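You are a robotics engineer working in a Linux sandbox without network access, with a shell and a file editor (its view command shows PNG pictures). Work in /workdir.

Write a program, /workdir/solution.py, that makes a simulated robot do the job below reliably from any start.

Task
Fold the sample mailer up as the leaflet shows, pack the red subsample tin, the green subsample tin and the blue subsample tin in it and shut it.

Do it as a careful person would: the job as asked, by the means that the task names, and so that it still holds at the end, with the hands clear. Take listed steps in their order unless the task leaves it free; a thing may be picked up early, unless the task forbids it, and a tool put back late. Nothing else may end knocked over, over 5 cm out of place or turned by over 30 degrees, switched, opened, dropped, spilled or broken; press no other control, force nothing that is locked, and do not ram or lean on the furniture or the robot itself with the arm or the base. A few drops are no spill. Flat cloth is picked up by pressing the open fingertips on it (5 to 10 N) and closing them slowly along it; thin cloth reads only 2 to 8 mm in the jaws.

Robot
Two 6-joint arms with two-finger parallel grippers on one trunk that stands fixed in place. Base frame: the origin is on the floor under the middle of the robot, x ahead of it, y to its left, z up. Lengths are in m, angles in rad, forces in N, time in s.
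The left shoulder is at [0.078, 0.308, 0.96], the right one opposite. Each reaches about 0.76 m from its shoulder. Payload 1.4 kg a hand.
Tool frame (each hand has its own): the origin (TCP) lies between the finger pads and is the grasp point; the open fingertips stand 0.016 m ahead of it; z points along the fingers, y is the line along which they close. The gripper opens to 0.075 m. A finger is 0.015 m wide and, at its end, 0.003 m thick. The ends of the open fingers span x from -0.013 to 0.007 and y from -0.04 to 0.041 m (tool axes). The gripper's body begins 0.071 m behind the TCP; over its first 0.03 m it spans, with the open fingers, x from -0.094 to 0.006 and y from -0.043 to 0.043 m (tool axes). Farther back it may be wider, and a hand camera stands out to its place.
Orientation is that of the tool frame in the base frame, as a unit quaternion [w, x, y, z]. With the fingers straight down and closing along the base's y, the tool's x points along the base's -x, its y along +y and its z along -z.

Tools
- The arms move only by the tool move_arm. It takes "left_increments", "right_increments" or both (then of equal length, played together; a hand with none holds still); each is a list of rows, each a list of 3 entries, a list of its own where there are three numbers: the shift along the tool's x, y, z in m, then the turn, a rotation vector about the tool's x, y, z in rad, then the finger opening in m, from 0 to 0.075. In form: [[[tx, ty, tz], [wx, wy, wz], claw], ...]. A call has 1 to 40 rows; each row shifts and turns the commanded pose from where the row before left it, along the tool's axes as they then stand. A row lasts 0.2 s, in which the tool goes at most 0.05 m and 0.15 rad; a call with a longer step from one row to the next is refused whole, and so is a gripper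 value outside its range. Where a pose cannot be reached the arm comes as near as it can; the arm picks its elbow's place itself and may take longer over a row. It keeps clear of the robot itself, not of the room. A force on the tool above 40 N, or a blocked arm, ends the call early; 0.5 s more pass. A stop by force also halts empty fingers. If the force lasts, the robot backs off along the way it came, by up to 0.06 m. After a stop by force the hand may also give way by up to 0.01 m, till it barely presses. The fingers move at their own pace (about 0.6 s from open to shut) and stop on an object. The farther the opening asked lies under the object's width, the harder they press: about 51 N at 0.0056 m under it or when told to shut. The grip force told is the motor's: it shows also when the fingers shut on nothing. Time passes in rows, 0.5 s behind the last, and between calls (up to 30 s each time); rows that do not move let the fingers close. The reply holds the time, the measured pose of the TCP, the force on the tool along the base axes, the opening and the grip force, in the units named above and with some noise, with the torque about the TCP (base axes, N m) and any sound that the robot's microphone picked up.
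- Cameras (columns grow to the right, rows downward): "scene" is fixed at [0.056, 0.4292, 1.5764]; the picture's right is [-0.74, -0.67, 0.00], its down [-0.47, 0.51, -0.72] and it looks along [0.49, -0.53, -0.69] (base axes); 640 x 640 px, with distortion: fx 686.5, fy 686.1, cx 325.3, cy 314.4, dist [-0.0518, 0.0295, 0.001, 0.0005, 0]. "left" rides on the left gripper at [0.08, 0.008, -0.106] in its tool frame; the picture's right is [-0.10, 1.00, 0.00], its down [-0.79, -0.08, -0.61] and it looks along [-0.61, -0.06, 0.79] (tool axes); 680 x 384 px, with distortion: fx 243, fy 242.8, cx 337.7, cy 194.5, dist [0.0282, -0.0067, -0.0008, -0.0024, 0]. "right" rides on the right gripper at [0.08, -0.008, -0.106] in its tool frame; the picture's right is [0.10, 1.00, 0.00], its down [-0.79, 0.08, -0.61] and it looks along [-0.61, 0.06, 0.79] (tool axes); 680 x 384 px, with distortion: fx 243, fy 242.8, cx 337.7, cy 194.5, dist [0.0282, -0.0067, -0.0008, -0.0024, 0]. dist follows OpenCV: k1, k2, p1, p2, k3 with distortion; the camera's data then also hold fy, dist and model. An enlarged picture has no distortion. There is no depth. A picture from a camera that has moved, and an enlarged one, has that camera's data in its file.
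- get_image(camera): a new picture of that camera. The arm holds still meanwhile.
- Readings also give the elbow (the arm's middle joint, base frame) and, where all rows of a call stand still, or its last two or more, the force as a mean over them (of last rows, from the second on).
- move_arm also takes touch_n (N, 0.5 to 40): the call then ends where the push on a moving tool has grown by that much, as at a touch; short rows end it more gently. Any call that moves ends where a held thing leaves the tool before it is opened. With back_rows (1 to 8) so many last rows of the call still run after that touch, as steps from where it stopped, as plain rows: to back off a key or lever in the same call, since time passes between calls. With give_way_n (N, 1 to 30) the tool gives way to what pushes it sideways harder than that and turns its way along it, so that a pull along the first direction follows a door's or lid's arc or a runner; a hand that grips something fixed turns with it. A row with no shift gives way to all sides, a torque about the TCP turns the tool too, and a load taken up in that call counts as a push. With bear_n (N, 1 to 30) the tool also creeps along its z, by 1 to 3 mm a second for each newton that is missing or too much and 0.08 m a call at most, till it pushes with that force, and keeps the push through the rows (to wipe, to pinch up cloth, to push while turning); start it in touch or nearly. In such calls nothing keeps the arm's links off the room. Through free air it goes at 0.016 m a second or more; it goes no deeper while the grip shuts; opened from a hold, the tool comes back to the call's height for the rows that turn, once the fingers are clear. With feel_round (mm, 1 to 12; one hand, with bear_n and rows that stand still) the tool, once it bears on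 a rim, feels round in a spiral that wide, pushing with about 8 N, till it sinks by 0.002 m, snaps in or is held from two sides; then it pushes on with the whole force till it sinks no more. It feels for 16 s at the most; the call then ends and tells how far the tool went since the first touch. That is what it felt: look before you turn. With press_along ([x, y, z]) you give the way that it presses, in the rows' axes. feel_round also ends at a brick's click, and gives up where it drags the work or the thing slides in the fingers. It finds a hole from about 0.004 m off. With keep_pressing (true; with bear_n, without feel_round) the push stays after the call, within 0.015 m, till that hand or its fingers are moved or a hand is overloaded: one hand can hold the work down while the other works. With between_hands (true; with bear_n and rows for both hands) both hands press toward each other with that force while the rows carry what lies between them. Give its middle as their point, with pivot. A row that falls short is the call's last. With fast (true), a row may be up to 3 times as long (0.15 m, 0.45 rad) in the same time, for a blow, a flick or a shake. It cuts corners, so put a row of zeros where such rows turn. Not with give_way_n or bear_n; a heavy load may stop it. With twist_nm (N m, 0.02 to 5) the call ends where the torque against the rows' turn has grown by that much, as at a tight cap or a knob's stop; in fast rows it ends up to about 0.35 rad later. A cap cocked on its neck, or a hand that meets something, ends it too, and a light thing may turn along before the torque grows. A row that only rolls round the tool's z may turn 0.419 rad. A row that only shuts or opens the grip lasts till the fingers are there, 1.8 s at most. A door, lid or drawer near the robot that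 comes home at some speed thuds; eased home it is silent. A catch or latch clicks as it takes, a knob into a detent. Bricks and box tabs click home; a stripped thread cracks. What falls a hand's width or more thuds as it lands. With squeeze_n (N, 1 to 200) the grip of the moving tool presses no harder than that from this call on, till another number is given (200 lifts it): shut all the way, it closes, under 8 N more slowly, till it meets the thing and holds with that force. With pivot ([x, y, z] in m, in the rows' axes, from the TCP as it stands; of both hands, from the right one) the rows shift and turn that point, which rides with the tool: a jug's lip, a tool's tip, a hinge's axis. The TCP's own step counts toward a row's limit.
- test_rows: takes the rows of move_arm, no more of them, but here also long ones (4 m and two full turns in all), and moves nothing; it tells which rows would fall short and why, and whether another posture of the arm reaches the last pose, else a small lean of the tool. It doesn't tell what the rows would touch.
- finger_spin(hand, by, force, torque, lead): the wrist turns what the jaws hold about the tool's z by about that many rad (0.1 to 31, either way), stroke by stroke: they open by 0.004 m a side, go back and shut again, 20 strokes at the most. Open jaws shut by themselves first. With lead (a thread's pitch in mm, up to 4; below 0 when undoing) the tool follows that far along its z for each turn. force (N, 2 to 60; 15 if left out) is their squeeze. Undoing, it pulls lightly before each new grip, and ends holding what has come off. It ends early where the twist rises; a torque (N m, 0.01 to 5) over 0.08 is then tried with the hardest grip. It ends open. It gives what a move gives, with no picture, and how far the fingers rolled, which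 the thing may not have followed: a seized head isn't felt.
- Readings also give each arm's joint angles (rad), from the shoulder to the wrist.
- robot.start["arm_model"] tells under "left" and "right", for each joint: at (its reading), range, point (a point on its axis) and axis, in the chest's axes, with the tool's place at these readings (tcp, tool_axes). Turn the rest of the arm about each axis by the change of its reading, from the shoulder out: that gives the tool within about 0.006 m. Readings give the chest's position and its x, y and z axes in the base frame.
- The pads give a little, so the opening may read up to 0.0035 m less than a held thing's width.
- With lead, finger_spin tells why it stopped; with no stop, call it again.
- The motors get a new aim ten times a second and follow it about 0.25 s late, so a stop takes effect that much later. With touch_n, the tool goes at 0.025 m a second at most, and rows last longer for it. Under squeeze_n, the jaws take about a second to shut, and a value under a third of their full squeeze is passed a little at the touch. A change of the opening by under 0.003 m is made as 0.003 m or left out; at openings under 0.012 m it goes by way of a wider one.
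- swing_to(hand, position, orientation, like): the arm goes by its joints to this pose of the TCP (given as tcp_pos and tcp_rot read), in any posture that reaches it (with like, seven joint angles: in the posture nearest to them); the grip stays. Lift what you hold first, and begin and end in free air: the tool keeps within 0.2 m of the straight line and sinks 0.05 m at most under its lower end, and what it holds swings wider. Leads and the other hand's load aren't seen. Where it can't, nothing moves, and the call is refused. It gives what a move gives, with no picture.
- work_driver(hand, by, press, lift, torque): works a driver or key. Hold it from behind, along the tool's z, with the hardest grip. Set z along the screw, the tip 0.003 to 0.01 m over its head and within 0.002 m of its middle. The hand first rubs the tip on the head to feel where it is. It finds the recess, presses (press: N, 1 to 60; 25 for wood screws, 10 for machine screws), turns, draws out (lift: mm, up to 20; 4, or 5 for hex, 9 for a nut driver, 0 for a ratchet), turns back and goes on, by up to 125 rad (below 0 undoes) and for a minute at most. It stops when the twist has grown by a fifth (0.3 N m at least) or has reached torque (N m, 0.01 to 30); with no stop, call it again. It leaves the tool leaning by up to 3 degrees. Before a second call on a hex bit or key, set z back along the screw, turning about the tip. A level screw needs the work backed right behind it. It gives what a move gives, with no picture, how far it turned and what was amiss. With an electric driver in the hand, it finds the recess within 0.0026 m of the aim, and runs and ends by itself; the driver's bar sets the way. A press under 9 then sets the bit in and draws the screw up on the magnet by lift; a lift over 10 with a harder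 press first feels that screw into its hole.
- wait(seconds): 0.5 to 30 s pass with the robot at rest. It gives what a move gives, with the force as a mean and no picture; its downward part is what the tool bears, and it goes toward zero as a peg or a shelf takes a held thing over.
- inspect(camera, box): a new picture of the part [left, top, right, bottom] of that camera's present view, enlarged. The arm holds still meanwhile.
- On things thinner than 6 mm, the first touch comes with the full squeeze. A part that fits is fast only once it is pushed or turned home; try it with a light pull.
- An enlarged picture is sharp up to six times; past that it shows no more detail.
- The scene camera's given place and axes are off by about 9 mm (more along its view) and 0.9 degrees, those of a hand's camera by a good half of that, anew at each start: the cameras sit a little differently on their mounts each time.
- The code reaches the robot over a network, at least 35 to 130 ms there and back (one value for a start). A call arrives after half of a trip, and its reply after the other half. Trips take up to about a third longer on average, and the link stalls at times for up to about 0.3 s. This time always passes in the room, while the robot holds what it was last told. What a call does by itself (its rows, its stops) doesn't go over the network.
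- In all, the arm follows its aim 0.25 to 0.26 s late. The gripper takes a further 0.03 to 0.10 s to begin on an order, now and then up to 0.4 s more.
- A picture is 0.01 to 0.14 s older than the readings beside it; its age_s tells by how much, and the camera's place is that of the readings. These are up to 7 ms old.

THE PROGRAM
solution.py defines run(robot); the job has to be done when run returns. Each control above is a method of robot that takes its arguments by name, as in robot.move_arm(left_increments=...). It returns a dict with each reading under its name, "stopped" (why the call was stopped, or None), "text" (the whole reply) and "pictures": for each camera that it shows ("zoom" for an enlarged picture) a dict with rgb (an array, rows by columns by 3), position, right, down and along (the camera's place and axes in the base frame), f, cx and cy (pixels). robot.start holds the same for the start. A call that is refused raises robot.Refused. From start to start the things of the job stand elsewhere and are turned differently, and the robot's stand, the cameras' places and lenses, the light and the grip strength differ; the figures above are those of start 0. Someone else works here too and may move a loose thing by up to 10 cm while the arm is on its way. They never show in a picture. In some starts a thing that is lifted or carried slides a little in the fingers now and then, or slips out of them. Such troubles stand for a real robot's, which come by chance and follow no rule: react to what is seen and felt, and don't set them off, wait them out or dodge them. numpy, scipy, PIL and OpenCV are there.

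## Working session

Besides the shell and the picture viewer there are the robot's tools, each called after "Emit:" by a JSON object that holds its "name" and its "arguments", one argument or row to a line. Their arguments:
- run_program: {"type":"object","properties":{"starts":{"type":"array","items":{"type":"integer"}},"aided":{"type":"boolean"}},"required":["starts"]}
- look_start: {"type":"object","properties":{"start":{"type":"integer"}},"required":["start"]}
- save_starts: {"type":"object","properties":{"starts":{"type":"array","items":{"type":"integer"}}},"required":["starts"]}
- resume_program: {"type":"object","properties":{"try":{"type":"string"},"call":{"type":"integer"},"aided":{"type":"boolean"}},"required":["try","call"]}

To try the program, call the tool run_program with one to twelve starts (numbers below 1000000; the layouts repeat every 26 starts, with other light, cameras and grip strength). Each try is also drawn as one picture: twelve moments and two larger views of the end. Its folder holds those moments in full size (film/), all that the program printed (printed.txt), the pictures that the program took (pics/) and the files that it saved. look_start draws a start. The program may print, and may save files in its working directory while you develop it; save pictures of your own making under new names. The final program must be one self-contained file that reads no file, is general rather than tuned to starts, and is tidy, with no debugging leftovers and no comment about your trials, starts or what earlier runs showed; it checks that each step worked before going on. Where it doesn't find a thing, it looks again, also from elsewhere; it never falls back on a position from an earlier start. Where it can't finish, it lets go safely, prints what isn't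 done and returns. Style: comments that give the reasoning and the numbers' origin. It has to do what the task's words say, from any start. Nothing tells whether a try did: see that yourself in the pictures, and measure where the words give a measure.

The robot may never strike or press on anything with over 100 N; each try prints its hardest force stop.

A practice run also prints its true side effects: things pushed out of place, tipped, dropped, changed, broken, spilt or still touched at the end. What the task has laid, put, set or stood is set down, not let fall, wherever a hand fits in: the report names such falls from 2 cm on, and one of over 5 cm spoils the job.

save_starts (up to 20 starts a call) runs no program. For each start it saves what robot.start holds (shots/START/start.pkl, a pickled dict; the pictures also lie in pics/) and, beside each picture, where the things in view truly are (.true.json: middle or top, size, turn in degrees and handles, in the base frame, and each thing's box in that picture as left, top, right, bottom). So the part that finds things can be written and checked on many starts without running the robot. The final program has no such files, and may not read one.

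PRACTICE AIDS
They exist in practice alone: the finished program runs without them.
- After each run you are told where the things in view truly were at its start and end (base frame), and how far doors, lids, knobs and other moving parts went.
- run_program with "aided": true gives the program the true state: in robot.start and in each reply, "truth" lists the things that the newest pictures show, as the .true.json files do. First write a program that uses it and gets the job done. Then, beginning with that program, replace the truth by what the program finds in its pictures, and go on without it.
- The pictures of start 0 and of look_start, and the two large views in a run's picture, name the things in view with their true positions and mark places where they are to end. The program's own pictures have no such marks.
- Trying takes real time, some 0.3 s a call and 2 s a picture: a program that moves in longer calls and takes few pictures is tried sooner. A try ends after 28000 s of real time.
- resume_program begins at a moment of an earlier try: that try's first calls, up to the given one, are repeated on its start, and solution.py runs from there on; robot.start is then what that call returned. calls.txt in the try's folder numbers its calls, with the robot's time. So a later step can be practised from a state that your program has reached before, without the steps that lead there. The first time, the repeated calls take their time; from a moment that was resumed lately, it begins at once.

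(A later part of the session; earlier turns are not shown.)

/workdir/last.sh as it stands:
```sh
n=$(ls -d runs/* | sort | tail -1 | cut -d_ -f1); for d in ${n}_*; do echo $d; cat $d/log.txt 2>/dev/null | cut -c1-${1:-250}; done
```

```bash
cd /workdir && cat src/a_arm.py src/c_mailer.py src/dev.py
```

```text
import math

import cv2
import numpy as np
from scipy.spatial.transform import Rotation

HANDS = ("left", "right")
TABLE = 0.740                        # height of the table top (m)
TIP = 0.016                          # the fingertips stand this far ahead of the TCP (m)
DOWN = np.diag([-1.0, 1.0, -1.0])    # fingers straight down, closing along the base's y
UP = np.array([0.0, 0.0, 1.0])


class Trouble(Exception):
    """A step cannot be done, or did not work."""


class OutOfReach(Trouble):
    """A pose lies beyond the arm's joints. Nothing has moved."""


def turn(vector):
    """Rotation matrix of a rotation vector (rad)."""
    return cv2.Rodrigues(np.asarray(vector, float))[0]


def rot(axis, degrees):
    """Rotation matrix about 'x', 'y', 'z' or a unit vector."""
    axis = np.eye(3)["xyz".index(axis)] if isinstance(axis, str) else np.asarray(axis, float)
    return turn(axis * math.radians(degrees))


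def rotvec(matrix):
    return Rotation.from_matrix(matrix).as_rotvec()


def skew(vector):
    """The matrix that takes the cross product with this vector from the left."""
    x, y, z = vector
    return np.array([[0, -z, y], [z, 0, -x], [-y, x, 0]])


def unit(vector):
    return vector / np.linalg.norm(vector, axis=-1, keepdims=True)


def wrap(degrees):
    return (degrees + 180) % 360 - 180


# ---------------------------------------------------------------- the arms

# Measured on this type of arm, per joint from the shoulder out.
PLAY = np.array([7.3, 24.0, 18.9, 21.0, 17.0, 16.0]) * 1e-3     # friction leaves a joint this far short (rad)
SAG = np.array([-0.9, 4.4, 0.9, 2.5, -1.3, -2.2]) * 1e-3        # its steady offset from the command (rad)
GAIN = np.array([80.0, 80.0, 80.0, 10.0, 10.0, 10.0])           # motor stiffness (N m / rad)
FLEX = np.radians([0.06, 0.051, 0.073, 0.41, 0.44, 0.4])        # give behind the encoder (rad / N m)
BACKLASH = np.radians([-0.157, -0.112, -0.029, -0.038, -0.093, -0.046])

# What differs anew each time, with its spread: six joint zeros, the camera's
# shift and turn on its mount, and the shift and turn of the arm's foot.
CAL_SPREAD = np.r_[0.02, 0.02, 0.02, 0.07, 0.03, 0.04, [0.008] * 3, [0.008] * 3,
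                   0.015, 0.006, 0.006, 0.006, 0.015, 0.002]


class Aim:
    """Where a hand is to be: the point between its fingertips, its axes, its
    opening, and the force that it is to put on what it touches."""

    def __init__(self, tip, axes, opening, push=(0, 0, 0)):
        self.tip, self.axes, self.opening = np.array(tip, float), axes, opening
        self.push = np.array(push, float)

    def but(self, **changes):
        return Aim(**{**vars(self), **changes})

    def toward(self, other, share):
        return Aim(self.tip + share * (other.tip - self.tip),
                   self.axes @ turn(share * rotvec(self.axes.T @ other.axes)),
                   self.opening + share * (other.opening - self.opening),
                   self.push + share * (other.push - self.push))


class Arm:
    """One arm: its kinematics as read, and the corrections that give its true pose."""

    JOINTS = [0, 1, 3, 4, 5, 6]     # the third entry of the readings is a fixed dummy

    def __init__(self, start, hand):
        self.hand = hand
        self.side = 1 if hand == "right" else -1
        model = start["arm_model"][hand]
        chest, origin = np.array(start["chest axes"], float).T, np.array(start["chest position"])
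        self.zero = np.array(model["at"])[self.JOINTS]
        self.low, self.high = np.array(model["range"])[self.JOINTS].T
        self.points = np.array(model["point"])[self.JOINTS] @ chest.T + origin
        self.joint_axes = unit(np.array(model["axis"])[self.JOINTS] @ chest.T)
        self.tcp0 = chest @ model["tcp"] + origin
        self.axes0 = Rotation.from_matrix(chest @ np.array(model["tool_axes"]).T).as_matrix()
        self.foot = self.points[0]
        self.cal = np.zeros(18)
        self.lead = np.zeros(6)     # side of its play on which each joint lies, -1 to 1
        self.load = np.zeros(6)     # joint torques that the intended push takes
        self.extra = np.zeros(6)    # further torques, learnt from how far the hand lags
        self.read(start)
        self.rest_here(self.width)

    def chain(self, q):
        """TCP, tool axes, Jacobian and joint points of the ideal arm."""
        R, shift = np.eye(3), np.zeros(3)
        axes, points = np.empty((6, 3)), np.empty((6, 3))
        for i in range(6):
            axes[i], points[i] = R @ self.joint_axes[i], R @ self.points[i] + shift
            R = R @ turn(self.joint_axes[i] * (q[i] - self.zero[i]))
            shift = points[i] - R @ self.points[i]
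        tcp = R @ self.tcp0 + shift
        return tcp, R @ self.axes0, np.vstack([np.cross(axes, tcp - points).T, axes.T]), points

    def solve(self, tcp, axes, q):
        """Joint angles of the ideal arm for a pose, starting from q, and the miss (m)."""
        q = np.array(q, float)
        for _ in range(30):
            at, now, jacobian, _ = self.chain(q)
            error = np.r_[tcp - at, 0.2 * rotvec(axes @ now.T)]
            if np.linalg.norm(error) < 1e-5:
                break
            jacobian[3:] *= 0.2
            step = np.linalg.solve(jacobian.T @ jacobian + 1e-5 * np.eye(6), jacobian.T @ error)
            q = np.clip(q + step * min(1, 0.4 / np.abs(step).max()), self.low - 0.1, self.high + 0.1)
        return q, np.linalg.norm(error)

    def bend(self, q):
        """True minus read joint angles: zeros, backlash, and flex under weight and push."""
        tcp, axes, jacobian, points = self.chain(q)
        centres = np.array([points[1], points[1:3].mean(0), points[2:4].mean(0), points[4], points[5],
                            tcp + axes @ [-0.035, 0, -0.09]])
        mass = np.array([0, 1.2, 1.0, 0.4, 0.4, 0.7])       # rough link masses (kg)
        moment = np.cumsum((mass[:, None] * centres)[::-1], 0)[::-1] - np.cumsum(mass[::-1])[::-1, None] * points
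        weight = (np.cross(moment, -9.81 * UP) * jacobian[3:].T).sum(1)
        return self.cal[:6] + BACKLASH * self.lead + FLEX * (weight - self.load)

    def place(self, q_true):
        """True fingertip point and tool axes for true joint angles."""
        tcp, axes, _, _ = self.chain(q_true)
        tilt = turn(self.cal[15:])
        return tilt @ (tcp + TIP * axes[:, 2] - self.foot) + self.foot + self.cal[12:15], tilt @ axes

    def posture(self, aim, q, margin=0.04):
        """Read joint angles that truly bring the hand to an aim."""
        back = turn(-self.cal[15:])
        axes = back @ aim.axes
        tcp = back @ (aim.tip - self.foot - self.cal[12:15]) + self.foot - TIP * axes[:, 2]
        q, miss = self.solve(tcp, axes, q + self.cal[:6])
        q -= self.bend(q)
        # Near a straight elbow the motors read their own friction as a force stop.
        if miss > 0.001 or q[2] < 0.45 or (q < self.low + margin).any() or (q > self.high - margin).any():
            raise OutOfReach(f"the {self.hand} hand cannot reach {np.round(aim.tip, 3)}")
        return q

    def reaches(self, aims, margin=0.06):
        q = self.q
        try:
            for aim in aims:
                q = self.posture(aim, q, margin)
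        except OutOfReach:
            return False
        return True

    def read(self, reply):
        w, x, y, z = reply[self.hand + "_tcp_rot"]
        self.read_pose = np.array(reply[self.hand + "_tcp_pos"]), Rotation.from_quat([x, y, z, w]).as_matrix()
        self.q_read = self.solve(*self.read_pose, np.array(reply[self.hand + "_joint angles"])[self.JOINTS])[0]
        self.width = reply[self.hand + "_gripper_width"]
        self.grip = reply[self.hand + "_gripper_force"]
        self.force = np.array(reply[self.hand + "_ft_force"])
        self.tip, self.axes = self.place(self.q_read + self.bend(self.q_read))

    def rest_here(self, opening):
        """Take the present pose as command and aim, as the robot does after a stop."""
        self.command, self.q = self.read_pose, self.q_read.copy()
        self.aim = Aim(self.tip, self.axes, opening)

    def command_for(self, aim):
        """The pose to command so that the soft joints come to rest at the aim.

        Each joint is led by its play in the direction in which it moves, and
        by the deflection that the wanted push takes.
        """
        q = self.posture(aim, self.q)
        _, axes, jacobian, points = self.chain(q)
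        self.lead = np.clip(self.lead + (q - self.q) * 8 / PLAY, -1, 1)
        self.load = jacobian.T @ np.r_[aim.push, np.cross(TIP * axes[:, 2], aim.push)] + self.extra
        self.load *= min(1, 0.135 / max(np.abs(self.load / GAIN).max(), 1e-9))     # more lag reads as a blocked arm
        self.q, self.aim = q, aim
        self.play = PLAY.copy()     # the shoulder's friction grows with the reach
        self.play[1] += 0.058 * (np.linalg.norm((points[5] - points[1])[:2]) - 0.35)
        return self.chain(q + self.lead * self.play - SAG + self.load / GAIN)[:2]

    def effort(self, torques):
        """The force at the fingertips that joint torques stand for (N)."""
        return np.linalg.lstsq(self.chain(self.q)[2].T, torques, rcond=1e-3)[0][:3]

    def learn(self, most):
        """Lean on harder by what the hand lags, up to a force of most newtons."""
        self.extra = self.extra + 0.8 * GAIN * (self.q - self.q_read)
        self.extra *= min(1, most / max(np.linalg.norm(self.effort(self.extra)), 1e-6))

    def nudge(self):
        """A command that takes the joints that stuck short of the aim the rest of the way."""
        error = self.q - self.q_read
        way = np.sign(error)
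        centre = self.q - SAG + self.load / GAIN
        now = self.solve(*self.command, self.q)[0]
        held = way * (now - centre + error)
        new = np.where(np.abs(error) > np.r_[1, 1, 1, 3, 3, 5] * 1e-3,
                       centre + way * np.maximum(0.9 * self.play, held), now)
        self.lead = np.clip((new - centre) / self.play, -1, 1)
        return self.chain(new)[:2]


class Rig:
    """Moves both arms through aims given in true coordinates."""

    def __init__(self, robot):
        self.robot = robot
        self.arms = {hand: Arm(robot.start, hand) for hand in HANDS}

    def send(self, poses, **options):
        """Play commanded poses (per hand a list of TCP, axes, opening). Returns why it stopped, or None."""
        rows, ends = {hand: [] for hand in poses}, {hand: [] for hand in poses}
        now = {hand: self.arms[hand].command for hand in poses}
        for step in zip(*poses.values()):
            step = dict(zip(poses, step))
            spin = {hand: rotvec(now[hand][1].T @ step[hand][1]) for hand in poses}
            parts = max(math.ceil(max(np.linalg.norm(step[hand][0] - now[hand][0]) / 0.049,
                                      np.linalg.norm(spin[hand]) / 0.148, 1)) for hand in poses)
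            for hand, (tcp, _, opening) in step.items():
                shift = (tcp - now[hand][0]) / parts
                for _ in range(parts):
                    at, axes = now[hand]
                    rows[hand].append([(axes.T @ shift).tolist(), (spin[hand] / parts).tolist(),
                                       float(np.clip(opening, 0, 0.075))])
                    now[hand] = at + shift, axes @ turn(spin[hand] / parts)
                    ends[hand].append(now[hand])
        for first in range(0, len(next(iter(rows.values()))), 40):
            reply = self.robot.move_arm(**{hand + "_increments": rows[hand][first:first + 40] for hand in rows},
                                        **options)
            for hand in rows:
                self.arms[hand].command = ends[hand][first:first + 40][-1]
            for arm in self.arms.values():
                arm.read(reply)
            if reply.get("heard"):
                log("SOUND", reply["heard"])
                self.clicks = getattr(self, "clicks", 0) + str(reply["heard"]).count("click")
            for key in reply:
                if not key.startswith(("left", "right", "stopped", "text", "time", "chest", "heard", "truth", "pictures", "arm_model")): log("KEY", key, str(reply[key])[:200])
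                if "out of reach" in key:
                    raise Trouble(key + str(reply[key]))
            if reply["stopped"]:
                log("STOPPED", reply["stopped"][:70])
                # Any stop makes both arms let up, so the one that only held on has to bear down again.
                holding = {hand: arm.aim for hand, arm in self.arms.items() if hand not in rows and arm.aim.push.any()}
                for arm in self.arms.values():
                    arm.rest_here(arm.aim.opening)
                if "left the tool" not in reply["stopped"]:
                    raise Trouble(reply["stopped"])
                if holding:
                    self.move(holding)
                return reply["stopped"]
        return None

    def move(self, paths, step=0.03, swing=0.12, hold=0, leaning=False, **options):
        """Go through each hand's aims in straight lines, the hands in step."""
        paths = {hand: path if isinstance(path, list) else [path] for hand, path in paths.items()}
        before = {hand: dict(vars(self.arms[hand])) for hand in paths}
        poses = {hand: [] for hand in paths}
        try:
            for i in range(max(map(len, paths.values()))):
                legs = {hand: (self.arms[hand].aim, path[min(i, len(path) - 1)]) for hand, path in paths.items()}
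                count = max(math.ceil(max(np.linalg.norm(b.tip - a.tip) / step,
                                          np.linalg.norm(rotvec(a.axes.T @ b.axes)) / swing,
                                          np.linalg.norm(b.push - a.push) / 2.5, 1) - 1e-6) for a, b in legs.values())
                for hand, (a, b) in legs.items():
                    for k in range(1, count + 1):
                        aim = a.toward(b, k / count)
                        if not leaning:
                            self.arms[hand].extra = before[hand]["extra"] * (1 - k / count) * (i == 0)
                        poses[hand].append(self.arms[hand].command_for(aim) + (aim.opening,))
        except OutOfReach:
            for hand in paths:
                vars(self.arms[hand]).update(before[hand])
            raise
        return self.send({hand: path + path[-1:] * hold for hand, path in poses.items()}, **options)

    def follow(self, hand, path, most=6.0, within=0.006, watch=None, **options):
        """Keep a hand to a path against an uncertain load: sideways it gives 8 mm for each newton."""
        arm = self.arms[hand]
        for aim in path:
            for _ in range(3):
                stop = self.move({hand: aim}, leaning=True, **options)
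                if stop:
                    return stop
                miss = np.linalg.norm(arm.tip - aim.tip)
                arm.learn(most)
                if miss < within:
                    break
            if watch:
                watch(aim)
< truncated lines 309-348 >
...ttle(self, *hands):
        """Take up what friction has left of the way to the aim, to about a millimetre."""
        for _ in range(2):
            arms = [self.arms[hand] for hand in hands]
            poses = {arm.hand: [arm.nudge() + (arm.aim.opening,)] for arm in arms
                     if np.linalg.norm(arm.tip - arm.aim.tip) > 0.001}
            if poses:
                self.send(poses)


# ---------------------------------------------------------------- the mailer

def mirrored(half):
    return half + [(-u, v) for u, v in reversed(half)]


EAR = [(90, 54.5), (132.5, 54.5), (136.7, 58.5), (136.7, 91.5), (112.5, 105.7), (90, 107.3)]

# The blank as measured flat (mm): u runs along the front wall, v toward the lid.
# Each panel: its parent, the way it extends from its crease, the crease's place that way, its outline.
PANELS = {
    "base": (None, (0, 0), 0, mirrored([(93.2, -51.5), (93.2, 51.5)])),
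    "front": ("base", (0, -1), 51.5, mirrored([(90, -109.3), (90, -51.5)])),
    "back": ("base", (0, 1), 51.5, mirrored([(90, 51.5), (90, 109.4)])),
    "lid": ("back", (0, 1), 109.4, mirrored([(81.7, 109.4), (81.7, 209.2)])),
    "tuck": ("lid", (0, 1), 209.2, mirrored([(76.7, 209.2), (76.7, 238), (73.8, 249), (65.7, 257), (55, 260)])),
}
for _hand, _side in (("right", 1), ("left", -1)):
    for _name, _parent, _crease, _outline in (
            ("front ear", "front", 90, [(u, -v) for u, v in reversed(EAR)]),
            ("back ear", "back", 90, EAR),
            ("outer", "base", 93.2, [(93.2, -51.5), (101, -52.7), (151.3, -52.7), (151.3, 52.7), (101, 52.7), (93.2, 51.5)]),
            ("top", f"{_hand} outer", 151.3, [(151.3, -48.5), (158, -48.3), (158, 48.3), (151.3, 48.5)]),
            ("inner", f"{_hand} top", 158, [(158, -48.3), (213.7, -46), (213.7, 46), (158, 48.3)]),
            ("wing", "lid", 81.7, [(81.7, 111.5), (92, 114), (106.4, 123.6), (115.4, 132.1), (130.2, 154.2),
                                   (130.2, 185.7), (81.7, 202)])):
        PANELS[f"{_hand} {_name}"] = (_parent, (_side, 0), _crease, [(_side * u, v) for u, v in _outline[::_side]])


def within(outline, points, margin=0.0):
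    """Which points (mm) lie in a convex, anticlockwise outline, at least margin from its edge."""
    corners = np.array(outline, float)
    along = unit(np.roll(corners, -1, 0) - corners)
    offset = points[..., None, :2] - corners
    return (along[:, 0] * offset[..., 1] - along[:, 1] * offset[..., 0]).min(-1) > margin


class Mailer:
    """The mailer's pose on the table and the angle of each crease (degrees, 0 is flat)."""

    def __init__(self, centre, yaw, angles=()):
        self.centre, self.yaw = np.array(centre, float), yaw
        self.angles = {**dict.fromkeys(PANELS, 0.0), **dict(angles)}
        self.axes = rot("z", yaw)
        self.frames = {}

    def folded(self, angles):
        return Mailer(self.centre, self.yaw, {**self.angles, **angles})

    def at(self, u, v, z):
        """A point given in mm from the middle of the base, z from the table."""
        return self.centre + self.axes @ [u, v, z] / 1000

    def frame(self, name):
        """Axes and origin that take a panel's flat coordinates to where it now is."""
        if name not in self.frames:
            parent, way, crease, _ = PANELS[name]
            if parent is None:
                self.frames[name] = self.axes, self.centre + UP * CARD / 2
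            else:
                axes, origin = self.frame(parent)
                way = np.array([*way, 0.0])
                fold = rot(np.cross(way, UP), self.angles[name])
                self.frames[name] = axes @ fold, origin + axes @ (way - fold @ way) * crease / 1000
        return self.frames[name]

    def on(self, name, u, v, z=0.0):
        """A point of a panel; z (mm) counts from the card's middle toward the box's inside."""
        axes, origin = self.frame(name)
        return origin + axes @ [u, v, z] / 1000

    def flat(self, name, points):
        """Points in a panel's flat coordinates (mm)."""
        axes, origin = self.frame(name)
        return (points - origin) @ axes * 1000

    def hand(self, spin=0, lean_u=0, lean_v=0):
        """Tool axes. Unspun, the camera is toward the front wall and the jaws close along u;
        spun by 90 it is toward +u. The hand's body then leans toward +u and toward +v."""
        return self.axes @ rot("x", -lean_v) @ rot("y", lean_u) @ rot("z", spin + 90) @ DOWN


def finger_edges(opening=0.0, length=50):
    """Points on the outer edges of both fingers, from the point between the tips, in tool axes (m)."""
    back = np.arange(0, length + 1, 1.0)
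    thick = np.interp(back, (0, 20, 40, 55), (2.5, 7, 12.5, 22)) + opening * 500
    wide = np.interp(back, (0, 40, 60), (-6, -40, -94))
    return np.concatenate([np.c_[x + 0 * back, side * thick, -back] for x in (6, wide) for side in (1, -1)]) / 1000


def touching(mailer, name, u, v, axes, force=0.0, drag=(0, 0), also=()):
    """The aim at which shut fingers, their tip behind (u, v), just bear on a panel's outer face."""
    frame = mailer.frame(name)[0]
    tip = mailer.on(name, u, v)
    points = mailer.flat(name, tip + finger_edges() @ axes.T)
    over = np.any([within(PANELS[panel][3], points) for panel in (name, *also)], 0)
    return Aim(tip - frame[:, 2] * (points[over, 2].max() / 1000 + CARD / 2), axes, 0.0, frame @ [*drag, force])


import pickle, json, os
ANCHOR = True
KEYS=('l','tf','rlw','llw')
def log(*a):
    with open('log.txt','a') as f: print(*a,file=f)
def things(rep): return rep['truth'] if isinstance(rep['truth'], list) else rep['truth']['things']
def truth_mailer(rep):
    T={t['name']:t for t in things(rep)}
    if 'sample mailer' not in T: return None
    t=T['sample mailer']; c=np.array(t['centre']); yaw=t['yaw']
    ys=[]
    for n,x in T.items():
        if n.endswith(('outer wall','front wall','back wall')):
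            a=x['axis']; ys.append(math.degrees(math.atan2(a[1],a[0])))
    if ys: yaw=yaw+np.clip(np.mean([(y-yaw+45)%90-45 for y in ys]),-.5,.5)
    c[2]=TABLE; c+=rot('z',yaw)[:,1]*0.0515*(math.cos(math.radians(t.get('tilt') or 0))-1)
    return c,yaw
LAST={}
def angles(rep):
    o = []
    for t in things(rep):
        if t['name'] == 'sample mailer': o.insert(0, f"M{np.round(np.array(t['centre'])*1000).astype(int).tolist()} {t['yaw']:.0f} t{t.get('tilt')}")
        elif 'now' in t and abs(t['now']-LAST.get(t['name'],0)) > 1.5: LAST[t['name']]=t['now']; o.append(''.join(w[0] for w in t['name'].split()[2:]) + f"={t['now']:.0f}")
    return ' '.join(o[:1]+sorted(o[1:]))
class Counter:
    def __init__(s,robot,n=0): s._r=robot; s.n=n; s.start=robot.start; s.Refused=robot.Refused
    def __getattr__(s,name):
        f=getattr(s._r,name)
        def call(**kw):
            s.n+=1; s.last=f(**kw); return s.last
        return call
def resume(robot,run,tag):
    import glob
    d=pickle.load(open(glob.glob(f'/workdir/runs/{run}*/state_{tag}.pkl')[0],'rb'))
    s=Exp.__new__(Exp); s.robot=Counter(robot,d['calls']); s.g=Rig.__new__(Rig); s.g.robot=s.robot; s.g.arms={}
    for h,v in d['arms'].items():
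        A=s.g.arms[h]=Arm.__new__(Arm); A.extra=np.zeros(6); vars(A).update(v); A.aim=Aim(**v['aim'])
    s.scene=View(d['scene']); s.frame(d['c'],d['yaw']); s.n=d['n']; s.ang=d['ang']
    if type(robot).__name__=='Mock': robot.adopt(s.g.arms,s.n)
    return s
class Exp:
    def save(s,tag):
        log('SAVE',tag,s.robot.n)
        pickle.dump(dict(calls=s.robot.n,arms={h:{**vars(A),'aim':vars(A.aim)} for h,A in s.g.arms.items()},scene=s.scene.picture,c=s.c,yaw=s.yaw,n=s.n,ang=getattr(s,'ang',{})),open(f'state_{tag}.pkl','wb'))
    def __init__(s, robot, n=None):
        robot=Counter(robot); s.robot=robot; s.g=Rig(robot); s.scene=View(robot.start['pictures']['scene']); s.frame(*truth_mailer(robot.start))
        key={(415,-36):14,(401,-128):2,(466,-72):3,(427,-42):15,(371,-73):4}
        if n is None: n=key.get(tuple(np.round(s.c[:2]*1000).astype(int).tolist()))
        s.n=n; f=f'/workdir/cal/{n}.pkl'; log('start',n,os.path.exists(f))
        if n is not None and os.path.exists(f):
            for h,c in pickle.load(open(f,'rb')).items():
                A=s.g.arms[h]; A.cal=c; A.read(robot.start); A.rest_here(A.width)
    def calibrate(s):
        g=s.g; batch=dict(centre=s.c.copy(),yaw=s.yaw,sights=[])
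        g.travel({h:s.home(h) for h in HANDS})
        for h in HANDS:
            A=g.arms[h]
            for aim in calibration_aims(A,s.W(0,40,0),10,[],0.06):
                g.travel({h:aim},hold=1); measure_against_blank(Sight(s.robot,A),batch)
            g.travel({h:s.home(h)})
        calibrate(g.arms,[batch]); log('miss',np.round([x.miss for x in batch['sights']],1))
        for h in HANDS: log(h,np.round(g.arms[h].cal*np.r_[[57.3]*6,[1e3]*3,[57.3]*3,[1e3]*3,[57.3]*3],1).tolist())
        pickle.dump({h:g.arms[h].cal for h in HANDS},open('cal.pkl','wb'))
    def home(s,h): return Aim([0.32,-0.36*s.g.arms[h].side,0.92],DOWN,0.0)
    def frame(s, c, yaw):
        s.c=np.array(c,float); s.yaw=yaw; s.M=rot('z',yaw); s.RD=rot('z',yaw+90)@DOWN
    def W(s,u,v,z): return s.c + s.M@np.array([u,v,z])/1000
    def T(s,u,v,z,yaw=0,tu=0,tv=0,w=0.0,F=(0,0,0),f=0,wc=None,low=False):
        """tip at u,v,z; yaw about vertical; then lean: body towards +u by tu, towards +v by tv"""
        R=rot(s.M[:,0],-tv)@rot(s.M[:,1],tu)@rot('z',yaw)@s.RD
        if low: z+=6*abs(R[2,0])+(max(0,-2.5*f*R[2,1]) if f else 2.5*abs(R[2,1]))
        return Aim(s.W(u,v,z)-f*w/2000*R[:,1],R,(w if wc is None else wc)/1000,s.M@np.array(F,float))
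    def move(s,L=None,R=None,**kw): return s.g.move({h:p for h,p in (('left',L),('right',R)) if p is not None},**kw)
    def travel(s,L=None,R=None,**kw): return s.g.travel({h:p for h,p in (('left',L),('right',R)) if p is not None},**kw)
    def show(s, tag='', hands='lr'):
        f = lambda a, n=1: ' '.join(f'{x:.{n}f}' for x in a)
        o=tag
        for h in HANDS:
            if h[0] not in hands: continue
            a = s.g.arms[h]
            o+=f" | {h[0]} e[{f((a.tip-a.aim.tip)@s.M*1000,0)}] w{a.width*1000:.1f} g{a.grip:.0f} F[{f(a.force@s.M,0)}] P[{f(a.effort(a.load)@s.M,1)}]"
        return o
    def zoom(s,P,size):
        pic=s.scene.picture; uv=s.scene.project(P)[0]; r=min(size/2*pic['f']/((P-s.scene.place)@s.scene.axes[:,2]),319)
        u=min(max(uv[0],r),639-r); v=min(max(uv[1],r),639-r)
        return s.robot.inspect(camera='scene',box=[int(u-r),int(v-r),int(u-r)+int(2*r),int(v-r)+int(2*r)])
    def look(s,tag,hands='lr',P=(0,0,40),size=0.36,update=False):
        r=s.zoom(s.W(*P),size); log(s.show(tag,hands),'|',angles(r))
        s.ang={**getattr(s,'ang',{}),**({} if MOCK else {''.join(w[0] for w in t['name'].split()[2:]):t['now'] for t in things(r) if 'now' in t})}
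        T={t['name']:t for t in things(r)}
        if not MOCK and 'sample mailer back wall' not in T and truth_mailer(r):
            c,yaw=truth_mailer(r)
            for k in ('sample mailer lid','sample mailer left lid wing','sample mailer right lid wing'):
                if k in T and abs(T[k]['now'])<3 and abs(s.ang.get('l',0))<3:
                    p=(np.array(T[k]['centre'])-c)@rot('z',yaw)*1000; s.ang['bw']=math.degrees(math.atan2(p[2]-1.4,p[1]-51.5)); log(f"   bw~{s.ang['bw']:.0f}"); break
        if update and not MOCK and truth_mailer(r): s.frame(*truth_mailer(r))
        return r
    def look2(s,tag,hand):
        h=hand[0]; r=s.zoom(s.W(0,0,40),0.36); q=s.robot.inspect(camera=hand,box=[120,0,560,383]); a={}
        for rep in (r,q):
            if not MOCK: a.update({''.join(w[0] for w in t['name'].split()[2:]):t['now'] for t in things(rep) if 'now' in t})
        s.ang.update(a); log(s.show(tag,h),'|',' '.join(f"{k}={a[k]:.0f}" for k in KEYS if k in a),angles(r).split(' t')[0])
    def near(s,tag,hand='right',f=1,size=70,quiet=False):
        """hand camera zoom on finger f"""
        A=s.g.arms[hand]; p=np.array([0,f*A.width/2,0.0])-CAMERA_AT-A.cal[6:9]-[0,-0.008*A.side,0]
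        right=unit(np.array([0.1*A.side,1,0])); along=unit(np.array([-0.61,0.06*A.side,0.79])); down=np.cross(along,right)
        u=338+243*(p@right)/(p@along); v=194+243*(p@down)/(p@along)
        r=s.robot.inspect(camera=hand,box=[int(u-size*0.885),int(v-size/2),int(u+size*0.885),int(v+size/2)])
        if not quiet: log(s.show(tag,hand[0]),'|',angles(r))
        return r
SHORT={'fw':'front','bw':'back','l':'lid','tf':'tuck'}
for _h in HANDS: SHORT.update({_h[0]+k:_h+' '+v for k,v in dict(fe='front ear',be='back ear',ow='outer',wt='top',iw='inner',lw='wing').items()})
def hand_cloud(aim):
    w=aim.opening*500; P={}
    def box(x0,x1,y0,y1,b0,b1,d=5):
        g=np.array(np.meshgrid(*[np.linspace(a,b,max(2,int(abs(b-a)/d)+1)) for a,b in ((x0,x1),(y0,y1),(b0,b1))])).reshape(3,-1).T
        return g[np.isin(g[:,0],(x0,x1))|np.isin(g[:,1],(y0,y1))|np.isin(g[:,2],(b0,b1))]
    def fin(bs): return np.concatenate([box(np.interp(b,(0,40,60),(-6,-40,-94)),6,s*w,s*(w+np.interp(b,(0,20,40,55),(2.5,7,12.5,22))),b,b,4) for b in bs for s in (1,-1)])
    P['tip']=fin(range(0,28,3)); P['fing']=fin(range(30,56,3))
    P['body']=np.r_[box(-94,6,-43,43,60,100),box(-94,6,-w-27,w+27,55,70)]
    t=np.linspace(0,6.28,30); P['wrist']=np.concatenate([np.c_[-44+33*np.cos(t),33*np.sin(t),b+0*t] for b in range(100,135,6)]+[np.c_[-44+60*np.cos(t),60*np.sin(t),b+0*t] for b in range(135,250,8)])
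    P['cam']=np.r_[box(-10,80,-12,12,132,140),box(72,104,-20,20,118,150)]
    return {k:aim.tip+(p*[1,1,-1])@aim.axes.T/1000 for k,p in P.items()}
def clearance(m,L=None,R=None,lim=6):
    from scipy.spatial import cKDTree
    o=[]; C={h:hand_cloud(a) for h,a in (('L',L),('R',R)) if a is not None}
    for h,c in C.items():
        for part,p in c.items():
            z=(p[:,2].min()-TABLE)*1000
            if z<lim and part!='tip': o.append(f'{h}.{part}/table {z:.0f}')
            for name in PANELS:
                f=m.flat(name,p); cs=np.array(PANELS[name][3],float); al=unit(np.roll(cs,-1,0)-cs); off=f[:,None,:2]-cs
                d=np.maximum(0,-(al[:,0]*off[...,1]-al[:,1]*off[...,0]).min(1)); dist=np.hypot(d,np.maximum(0,abs(f[:,2])-1.4))
                if dist.min()<(lim if part!='tip' else 1):
                    near=d<1; pen=min(f[near,2].max(),-f[near,2].min()) if near.any() else -1
                    o.append(f'{h}.{part}/{name} '+(f'{dist.min():.0f}' if pen<0 else f'X{pen:.0f}'))
    if len(C)==2:
        T=cKDTree(np.concatenate(list(C['L'].values())))
        d=min((T.query(p)[0].min()*1000,k) for k,p in C['R'].items())
        if d[0]<25: o.append(f'LR {d[1]} {d[0]:.0f}')
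    return ', '.join(o)
def model(s,**ang): return Mailer(s.c,s.yaw,{SHORT[k]:v for k,v in {**getattr(s,'ang',{}),**ang}.items()})
Exp.model=model
MOCK=os.getcwd().startswith('/tmp/mock')
def chk(tag,m,L=None,R=None):
    if MOCK:
        o=[c for c in clearance(m,L,R).split(', ') if c and c not in SEEN and not ('.tip/' in c and 'X' not in c)]; SEEN.update(o)
        if o: print('  ',tag,', '.join(o))
SEEN=set()
```

Emit:
{"name": "resume_program", "arguments": {
  "try": "089_start15",
  "call": 530,
  "aided": true
}}

```text
start 15: the program ran to its end; ended at 793 s after 55 calls; force stops 0; side effects: none; picture: runs/090_start15/film.png
truly, at the start (base frame, m): sample mailer middle [0.427, -0.042, 0.741], turned -97.0 degrees; subsample tin middle [0.498, 0.216, 0.749], turned -120.0 degrees; sample mailer inside top [0.431, -0.042, 0.743], turned -97.0 degrees; subsample tin middle [0.609, 0.157, 0.749], turned -179.0 degrees; subsample tin middle [0.563, -0.313, 0.749], turned -100.0 degrees; sample mailer left front ear middle [0.361, 0.079, 0.741], turned to -0.0 degrees (shut 90.0, open 0.0); sample mailer left inner wall middle [0.448, 0.144, 0.741], turned to -0.0 degrees (shut 90.0, open 0.0); sample mailer left wall top middle [0.445, 0.112, 0.741], turned to -0.0 degrees (shut 90.0, open 0.0); sample mailer left outer wall middle [0.441, 0.08, 0.741], turned to -0.0 degrees (shut 90.0, open 0.0); sample mailer right front ear middle [0.336, -0.144, 0.741], turned to -0.0 degrees (shut 90.0, open 0.0); sample mailer front wall middle [0.347, -0.032, 0.741], turned to 0.0 degrees (shut 90.0, open 0.0); sample mailer right outer wall middle [0.413, -0.163, 0.741], turned to -0.0 degrees (shut 90.0, open 0.0); sample mailer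 left back ear middle [0.518, 0.061, 0.741], turned to 0.0 degrees (shut 90.0, open 0.0); sample mailer right wall top middle [0.409, -0.195, 0.741], turned to -0.0 degrees (shut 90.0, open 0.0); sample mailer right inner wall middle [0.406, -0.227, 0.741], turned to -0.0 degrees (shut 90.0, open 0.0); sample mailer right back ear middle [0.493, -0.162, 0.741], turned to 0.0 degrees (shut 90.0, open 0.0)
truly, at the end (base frame, m): sample mailer middle [0.448, -0.047, 0.741], turned -98.0 degrees; subsample tin middle [0.452, 0.001, 0.752], turned 154.0 degrees; sample mailer inside top [0.452, -0.047, 0.743], turned -98.0 degrees; subsample tin middle [0.448, -0.041, 0.752], turned 90.0 degrees; subsample tin middle [0.438, -0.095, 0.752], turned -17.0 degrees; sample mailer tuck flap middle [0.392, -0.039, 0.852], turned to 47.1 degrees (shut 90.0, open 0.0); sample mailer lid middle [0.457, -0.048, 0.828], turned to 53.4 degrees (shut 90.0, open 0.0); sample mailer left lid wing middle [0.456, 0.033, 0.811], turned to 95.1 degrees (shut 90.0, open 0.0); sample mailer left wall top middle [0.46, 0.042, 0.8], turned to 81.5 degrees (shut 90.0, open 0.0); sample mailer front wall middle [0.397, -0.04, 0.77], turned to 90.9 degrees (shut 90.0, open 0.0); sample mailer left front ear middle [0.432, 0.046, 0.769], turned to 89.5 degrees (shut 90.0, open 0.0); sample mailer left inner wall middle [0.46, 0.039, 0.772], turned to 97.7 degrees (shut 90.0, open 0.0); sample mailer left outer wall middle [0.461, 0.046, 0.771], turned to 89.6 degrees (shut 90.0, open 0.0); sample mailer right wall top middle [0.436, -0.136, 0.8], turned to 83.2 degrees (shut 90.0, open 0.0); sample mailer right lid wing middle [0.435, -0.124, 0.812], turned to 100.4 degrees (shut 90.0, open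 0.0); sample mailer right outer wall middle [0.435, -0.14, 0.771], turned to 89.6 degrees (shut 90.0, open 0.0)
truly, parts that move: sample mailer left front ear turns from 90 (shut) to 0 (open) degrees: -0 at the start, -0 to 89.5 on the way, 89.5 at the end; sample mailer left inner wall turns from 90 (shut) to 0 (open) degrees: -0 at the start, -0 to 97.7 on the way, 97.7 at the end; sample mailer left wall top turns from 90 (shut) to 0 (open) degrees: -0 at the start, -0 to 81.5 on the way, 81.5 at the end; sample mailer left outer wall turns from 90 (shut) to 0 (open) degrees: -0 at the start, -0 to 89.6 on the way, 89.6 at the end; sample mailer right front ear turns from 90 (shut) to 0 (open) degrees: -0 at the start, -0 to 89.5 on the way, 89.5 at the end; sample mailer front wall turns from 90 (shut) to 0 (open) degrees: 0 at the start, 0 to 91.3 on the way, 90.9 at the end; sample mailer right outer wall turns from 90 (shut) to 0 (open) degrees: -0 at the start, -0 to 89.6 on the way, 89.6 at the end; sample mailer left back ear turns from 90 (shut) to 0 (open) degrees: 0 at the start, 0 to 89.5 on the way, 89.5 at the end
```

```bash
cd /workdir && sh last.sh; cat hm.py; python3 hm.py 4 380
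```

```text
runs/090_start15
SAVE s3 532
at | l e[2 -2 0] w43.2 g0 F[-5 -10 -4] P[0.0 0.0 0.0] | l=-14 tf=53 M[438, -45, 741] -97
bent 80 | l e[-1 -8 -5] w43.2 g0 F[-2 -5 2] P[1.5 2.8 -2.3] | l=2 tf=80 M[438, -45, 741] -97
bent 100 | l e[-1 -7 -2] w43.2 g0 F[-2 -5 3] P[-1.6 -1.7 -5.6] | l=12 tf=91 M[438, -45, 741] -97
bent 113 | l e[-2 -9 -3] w43.3 g1 F[-2 -6 4] P[1.4 4.2 -3.3] | l=21 tf=99 M[438, -45, 741] -97
SAVE t 556
pinch | l e[-2 -0 2] w33.4 g1 F[1 3 3] P[1.1 3.2 -2.6] | l=28 tf=100 M[442, -45, 741] -99
44 | l e[-3 -6 -2] w33.1 g3 F[3 5 1] P[1.0 2.1 -2.5] | l=48 tf=92 M[442, -45, 741] -99
STOPPED stopped in row 1 (left hand): the held thing left the tool; the comman
57 | l e[0 0 0] w33.0 g2 F[-0 -0 0] P[1.0 2.1 -2.8] | l=56 tf=89 M[442, -45, 741] -99
67 | l e[-1 -2 -3] w32.6 g0 F[4 4 -0] P[0.8 1.9 -2.0] | l=72 tf=66 M[454, -51, 741] -101
SAVE u 576
up | l e[-0 8 -1] w47.7 g0 F[-3 -5 2] P[-0.0 -0.0 -3.0] | l=73 tf=59 M[451, -48, 741] -99
down | l e[1 1 4] w47.6 g0 F[0 -0 15] P[-0.0 -0.0 -8.0] | l=86 tf=39 M[448, -47, 741] -98
free | l e[-4 4 0] w47.6 g0 F[-0 -1 -3] P[0.0 0.0 0.0] | l=53 tf=47 M[448, -47, 741] -98
later | l e[-4 4 0] w47.6 g0 F[-0 -1 -3] P[0.0 0.0 0.0] | l=53 tf=47 M[448, -47, 741] -98
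SAVE v 585
import sys,glob
from PIL import Image, ImageDraw
d=sorted(glob.glob('runs/*'))[-1]; cols=int(sys.argv[1]); sz=int(sys.argv[2]); sl=eval('slice('+sys.argv[3]+')') if len(sys.argv)>3 else slice(None)
f=[p for p in sorted(glob.glob(d+'/pics/*zoom.png')) if Image.open(p).size[1]<600][sl]; h=sz*384//680
W=Image.new('RGB',(cols*sz,h*((len(f)+cols-1)//cols)))
for i,p in enumerate(f):
    im=Image.open(p).resize((sz,h),Image.LANCZOS).point(lambda v:int(255*(v/255)**0.7)); ImageDraw.Draw(im).text((4,4),p.split('/')[-1],fill=(255,0,0)); W.paste(im,(i%cols*sz,i//cols*h))
W.save('v/m.png')
```

View /workdir/v/m.png

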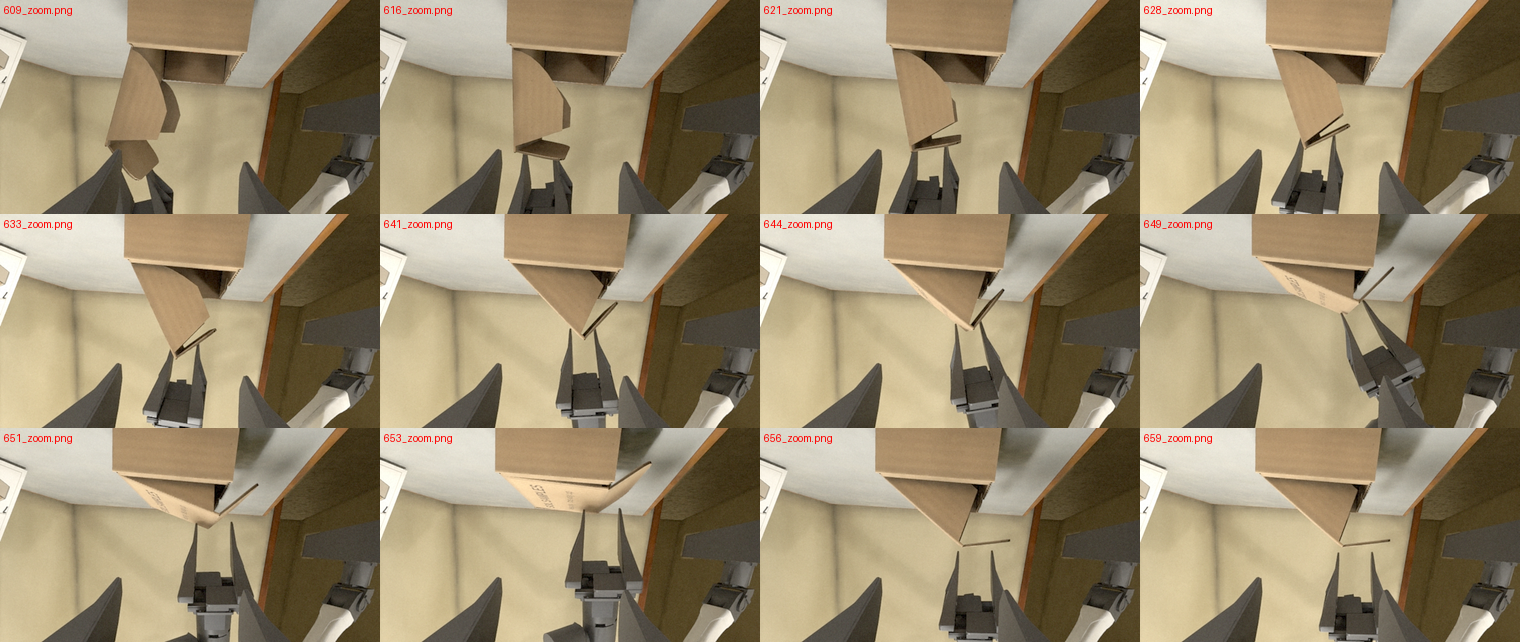

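```bash
cd /workdir && sed -n 305,350p src/a_arm.py; cat rp.py; cat mk.sh; cat mock.py | head -70
```

```text
                if miss < within:
                    break
            if watch:
                watch(aim)
        return None

    def crank(self, hand, path, first, last, lead=10.0, most=4.0, **options):
        """Swing a flap along path(angle), never aiming more than lead degrees ahead of the hand.

        A soft arm that aims far ahead cuts the corner and slips off the flap.
        Returns the angle that the hand has got to.
        """
        arm = self.arms[hand]
        angles = np.arange(first, last + lead, 2.0)
        tips = np.array([path(angle).tip for angle in angles])
        now, stalled = first, 0
        while now < last - 3 and stalled < 5:
            if self.move({hand: path(min(now + lead, last))}, step=0.008, leaning=True, **options):
                break
            arm.learn(most)
            reached = angles[np.linalg.norm(tips - arm.tip, axis=1).argmin()]
            now, stalled = max(now, reached), 0 if reached > now else stalled + 1
            if DEBUG: log(f"  {now:.0f}", np.round((arm.tip - arm.aim.tip) * 1000), np.round(arm.effort(arm.load), 1))
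        return now

    def travel(self, goals, hold=0):
        """Go to far aims through free air, joint by joint, which never runs into a joint's end."""
        paths = {}
        ends = {hand: self.arms[hand].posture(goal, self.arms[hand].q) for hand, goal in goals.items()}
        count = max(math.ceil(np.abs((ends[hand] - self.arms[hand].q) / [0.1, 0.1, 0.12, 0.13, 0.12, 0.12]).max())
                    for hand in goals)
        for hand, goal in goals.items():
            arm = self.arms[hand]
            between = [arm.q + (ends[hand] - arm.q) * k / count for k in range(1, count)]
            paths[hand] = [Aim(*arm.place(q + arm.bend(q)), goal.opening) for q in between] + [goal]
        return self.move(paths, step=0.1, swing=0.3, hold=hold)

    def jaws(self, hand, opening, rows=3, **options):
        """Work the fingers and leave the arm's command as it is."""
        arm = self.arms[hand]
        arm.aim = arm.aim.but(opening=opening)
        return self.send({hand: [arm.command + (opening,)] * rows}, **options)

    def settle(self, *hands):
        """Take up what friction has left of the way to the aim, to about a millimetre."""
        for _ in range(2):
import re
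def rep(path,name,new):
    s=open(path).read(); a=s.index('def '+name+'('); m=re.search(r'\n(?=\S)',s[a:]); b=a+m.end() if m else len(s)
    open(path,'w').write(s[:a]+new.strip('\n')+'\n'+s[b:])
def sub(path,old,new):
    s=open(path).read(); assert s.count(old)==1,(s.count(old),old); open(path,'w').write(s.replace(old,new))
cat src/a_arm.py src/b_cal.py src/c_mailer.py src/dev.py prims.py e.py > solution.py
import sys,pickle,json,os,copy
src=open('solution.py').read(); os.makedirs('/tmp/mock',exist_ok=True); os.chdir('/tmp/mock'); G={}; exec(compile(src,'solution.py','exec'),G)
import numpy as np
from scipy.spatial.transform import Rotation as Rot
G['log']=(lambda *a:print(*a)) if len(sys.argv)>2 else (lambda *a:None)
class Mock:
    class Refused(Exception): pass
    def __init__(s,n):
        s.start=pickle.load(open(f'/workdir/shots/{n}/start.pkl','rb'))
        s.start['truth']=json.load(open(f'/workdir/shots/{n}/pics/000_scene.true.json'))['things']
        s.K={h:G['Arm'](s.start,h) for h in ('left','right')}; s.q={h:s.K[h].zero.copy() for h in s.K}; s.qc=copy.deepcopy(s.q)
        s.cmd={h:(np.array(s.start[h+'_tcp_pos']),s.K[h].read_pose[1]) for h in s.K}; s.rep=dict(s.start); s.n=0; s.t=0
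    def move_arm(s,**kw):
        s.n+=1; s.rep=dict(s.rep)
        for h in s.K:
            rows=kw.get(h+'_increments')
            if not rows: continue
            p,R=s.cmd[h]
            for t,w,g in rows:
                assert np.linalg.norm(t)<=0.05 and np.linalg.norm(w)<=0.15
                p=p+R@t; R=R@Rot.from_rotvec(w).as_matrix()
                s.qc[h]=s.K[h].solve(p,R,s.qc[h])[0]; c=s.qc[h]+G['SAG']; s.q[h]=np.clip(s.q[h],c-G['PLAY'],c+G['PLAY'])
            s.cmd[h]=(p,R); a,A=s.K[h].chain(s.q[h])[:2]
            s.rep[h+'_tcp_pos']=a.tolist(); s.rep[h+'_tcp_rot']=Rot.from_matrix(A).as_quat()[[3,0,1,2]].tolist(); s.rep[h+'_gripper_width']=g
            s.rep[h+'_joint angles']=np.insert(s.q[h],2,0).tolist(); n=len(rows)
        s.t+=n*0.2+0.6; s.rep['time']=s.t
        return s.rep
    def adopt(s,arms,n):
        s.__init__(n)
        for h,A in arms.items(): s.q[h]=A.q_read.copy(); s.qc[h]=A.q_read.copy(); s.cmd[h]=A.command; s.rep[h+'_tcp_pos']=A.read_pose[0]; s.rep[h+'_tcp_rot']=Rot.from_matrix(A.read_pose[1]).as_quat()[[3,0,1,2]].tolist(); s.rep[h+'_joint angles']=np.insert(A.q_read,2,0).tolist()
    def wait(s,seconds): return s.rep
    def inspect(s,camera,box): r=dict(s.start); r['pictures']={'zoom':s.start['pictures'][camera]}; return r
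    def get_image(s,camera): return s.start
for n in sys.argv[1].split(','):
    m=Mock(int(n))
    try: G['run'](m); print(n,'ok',m.n,round(m.t))
    except G['Trouble'] as e:
        import traceback; print(n,'call',m.n,e,[f.lineno-src[:src.index('def run(')].count('\n') for f in traceback.extract_tb(e.__traceback__) if f.name=='run'])
```

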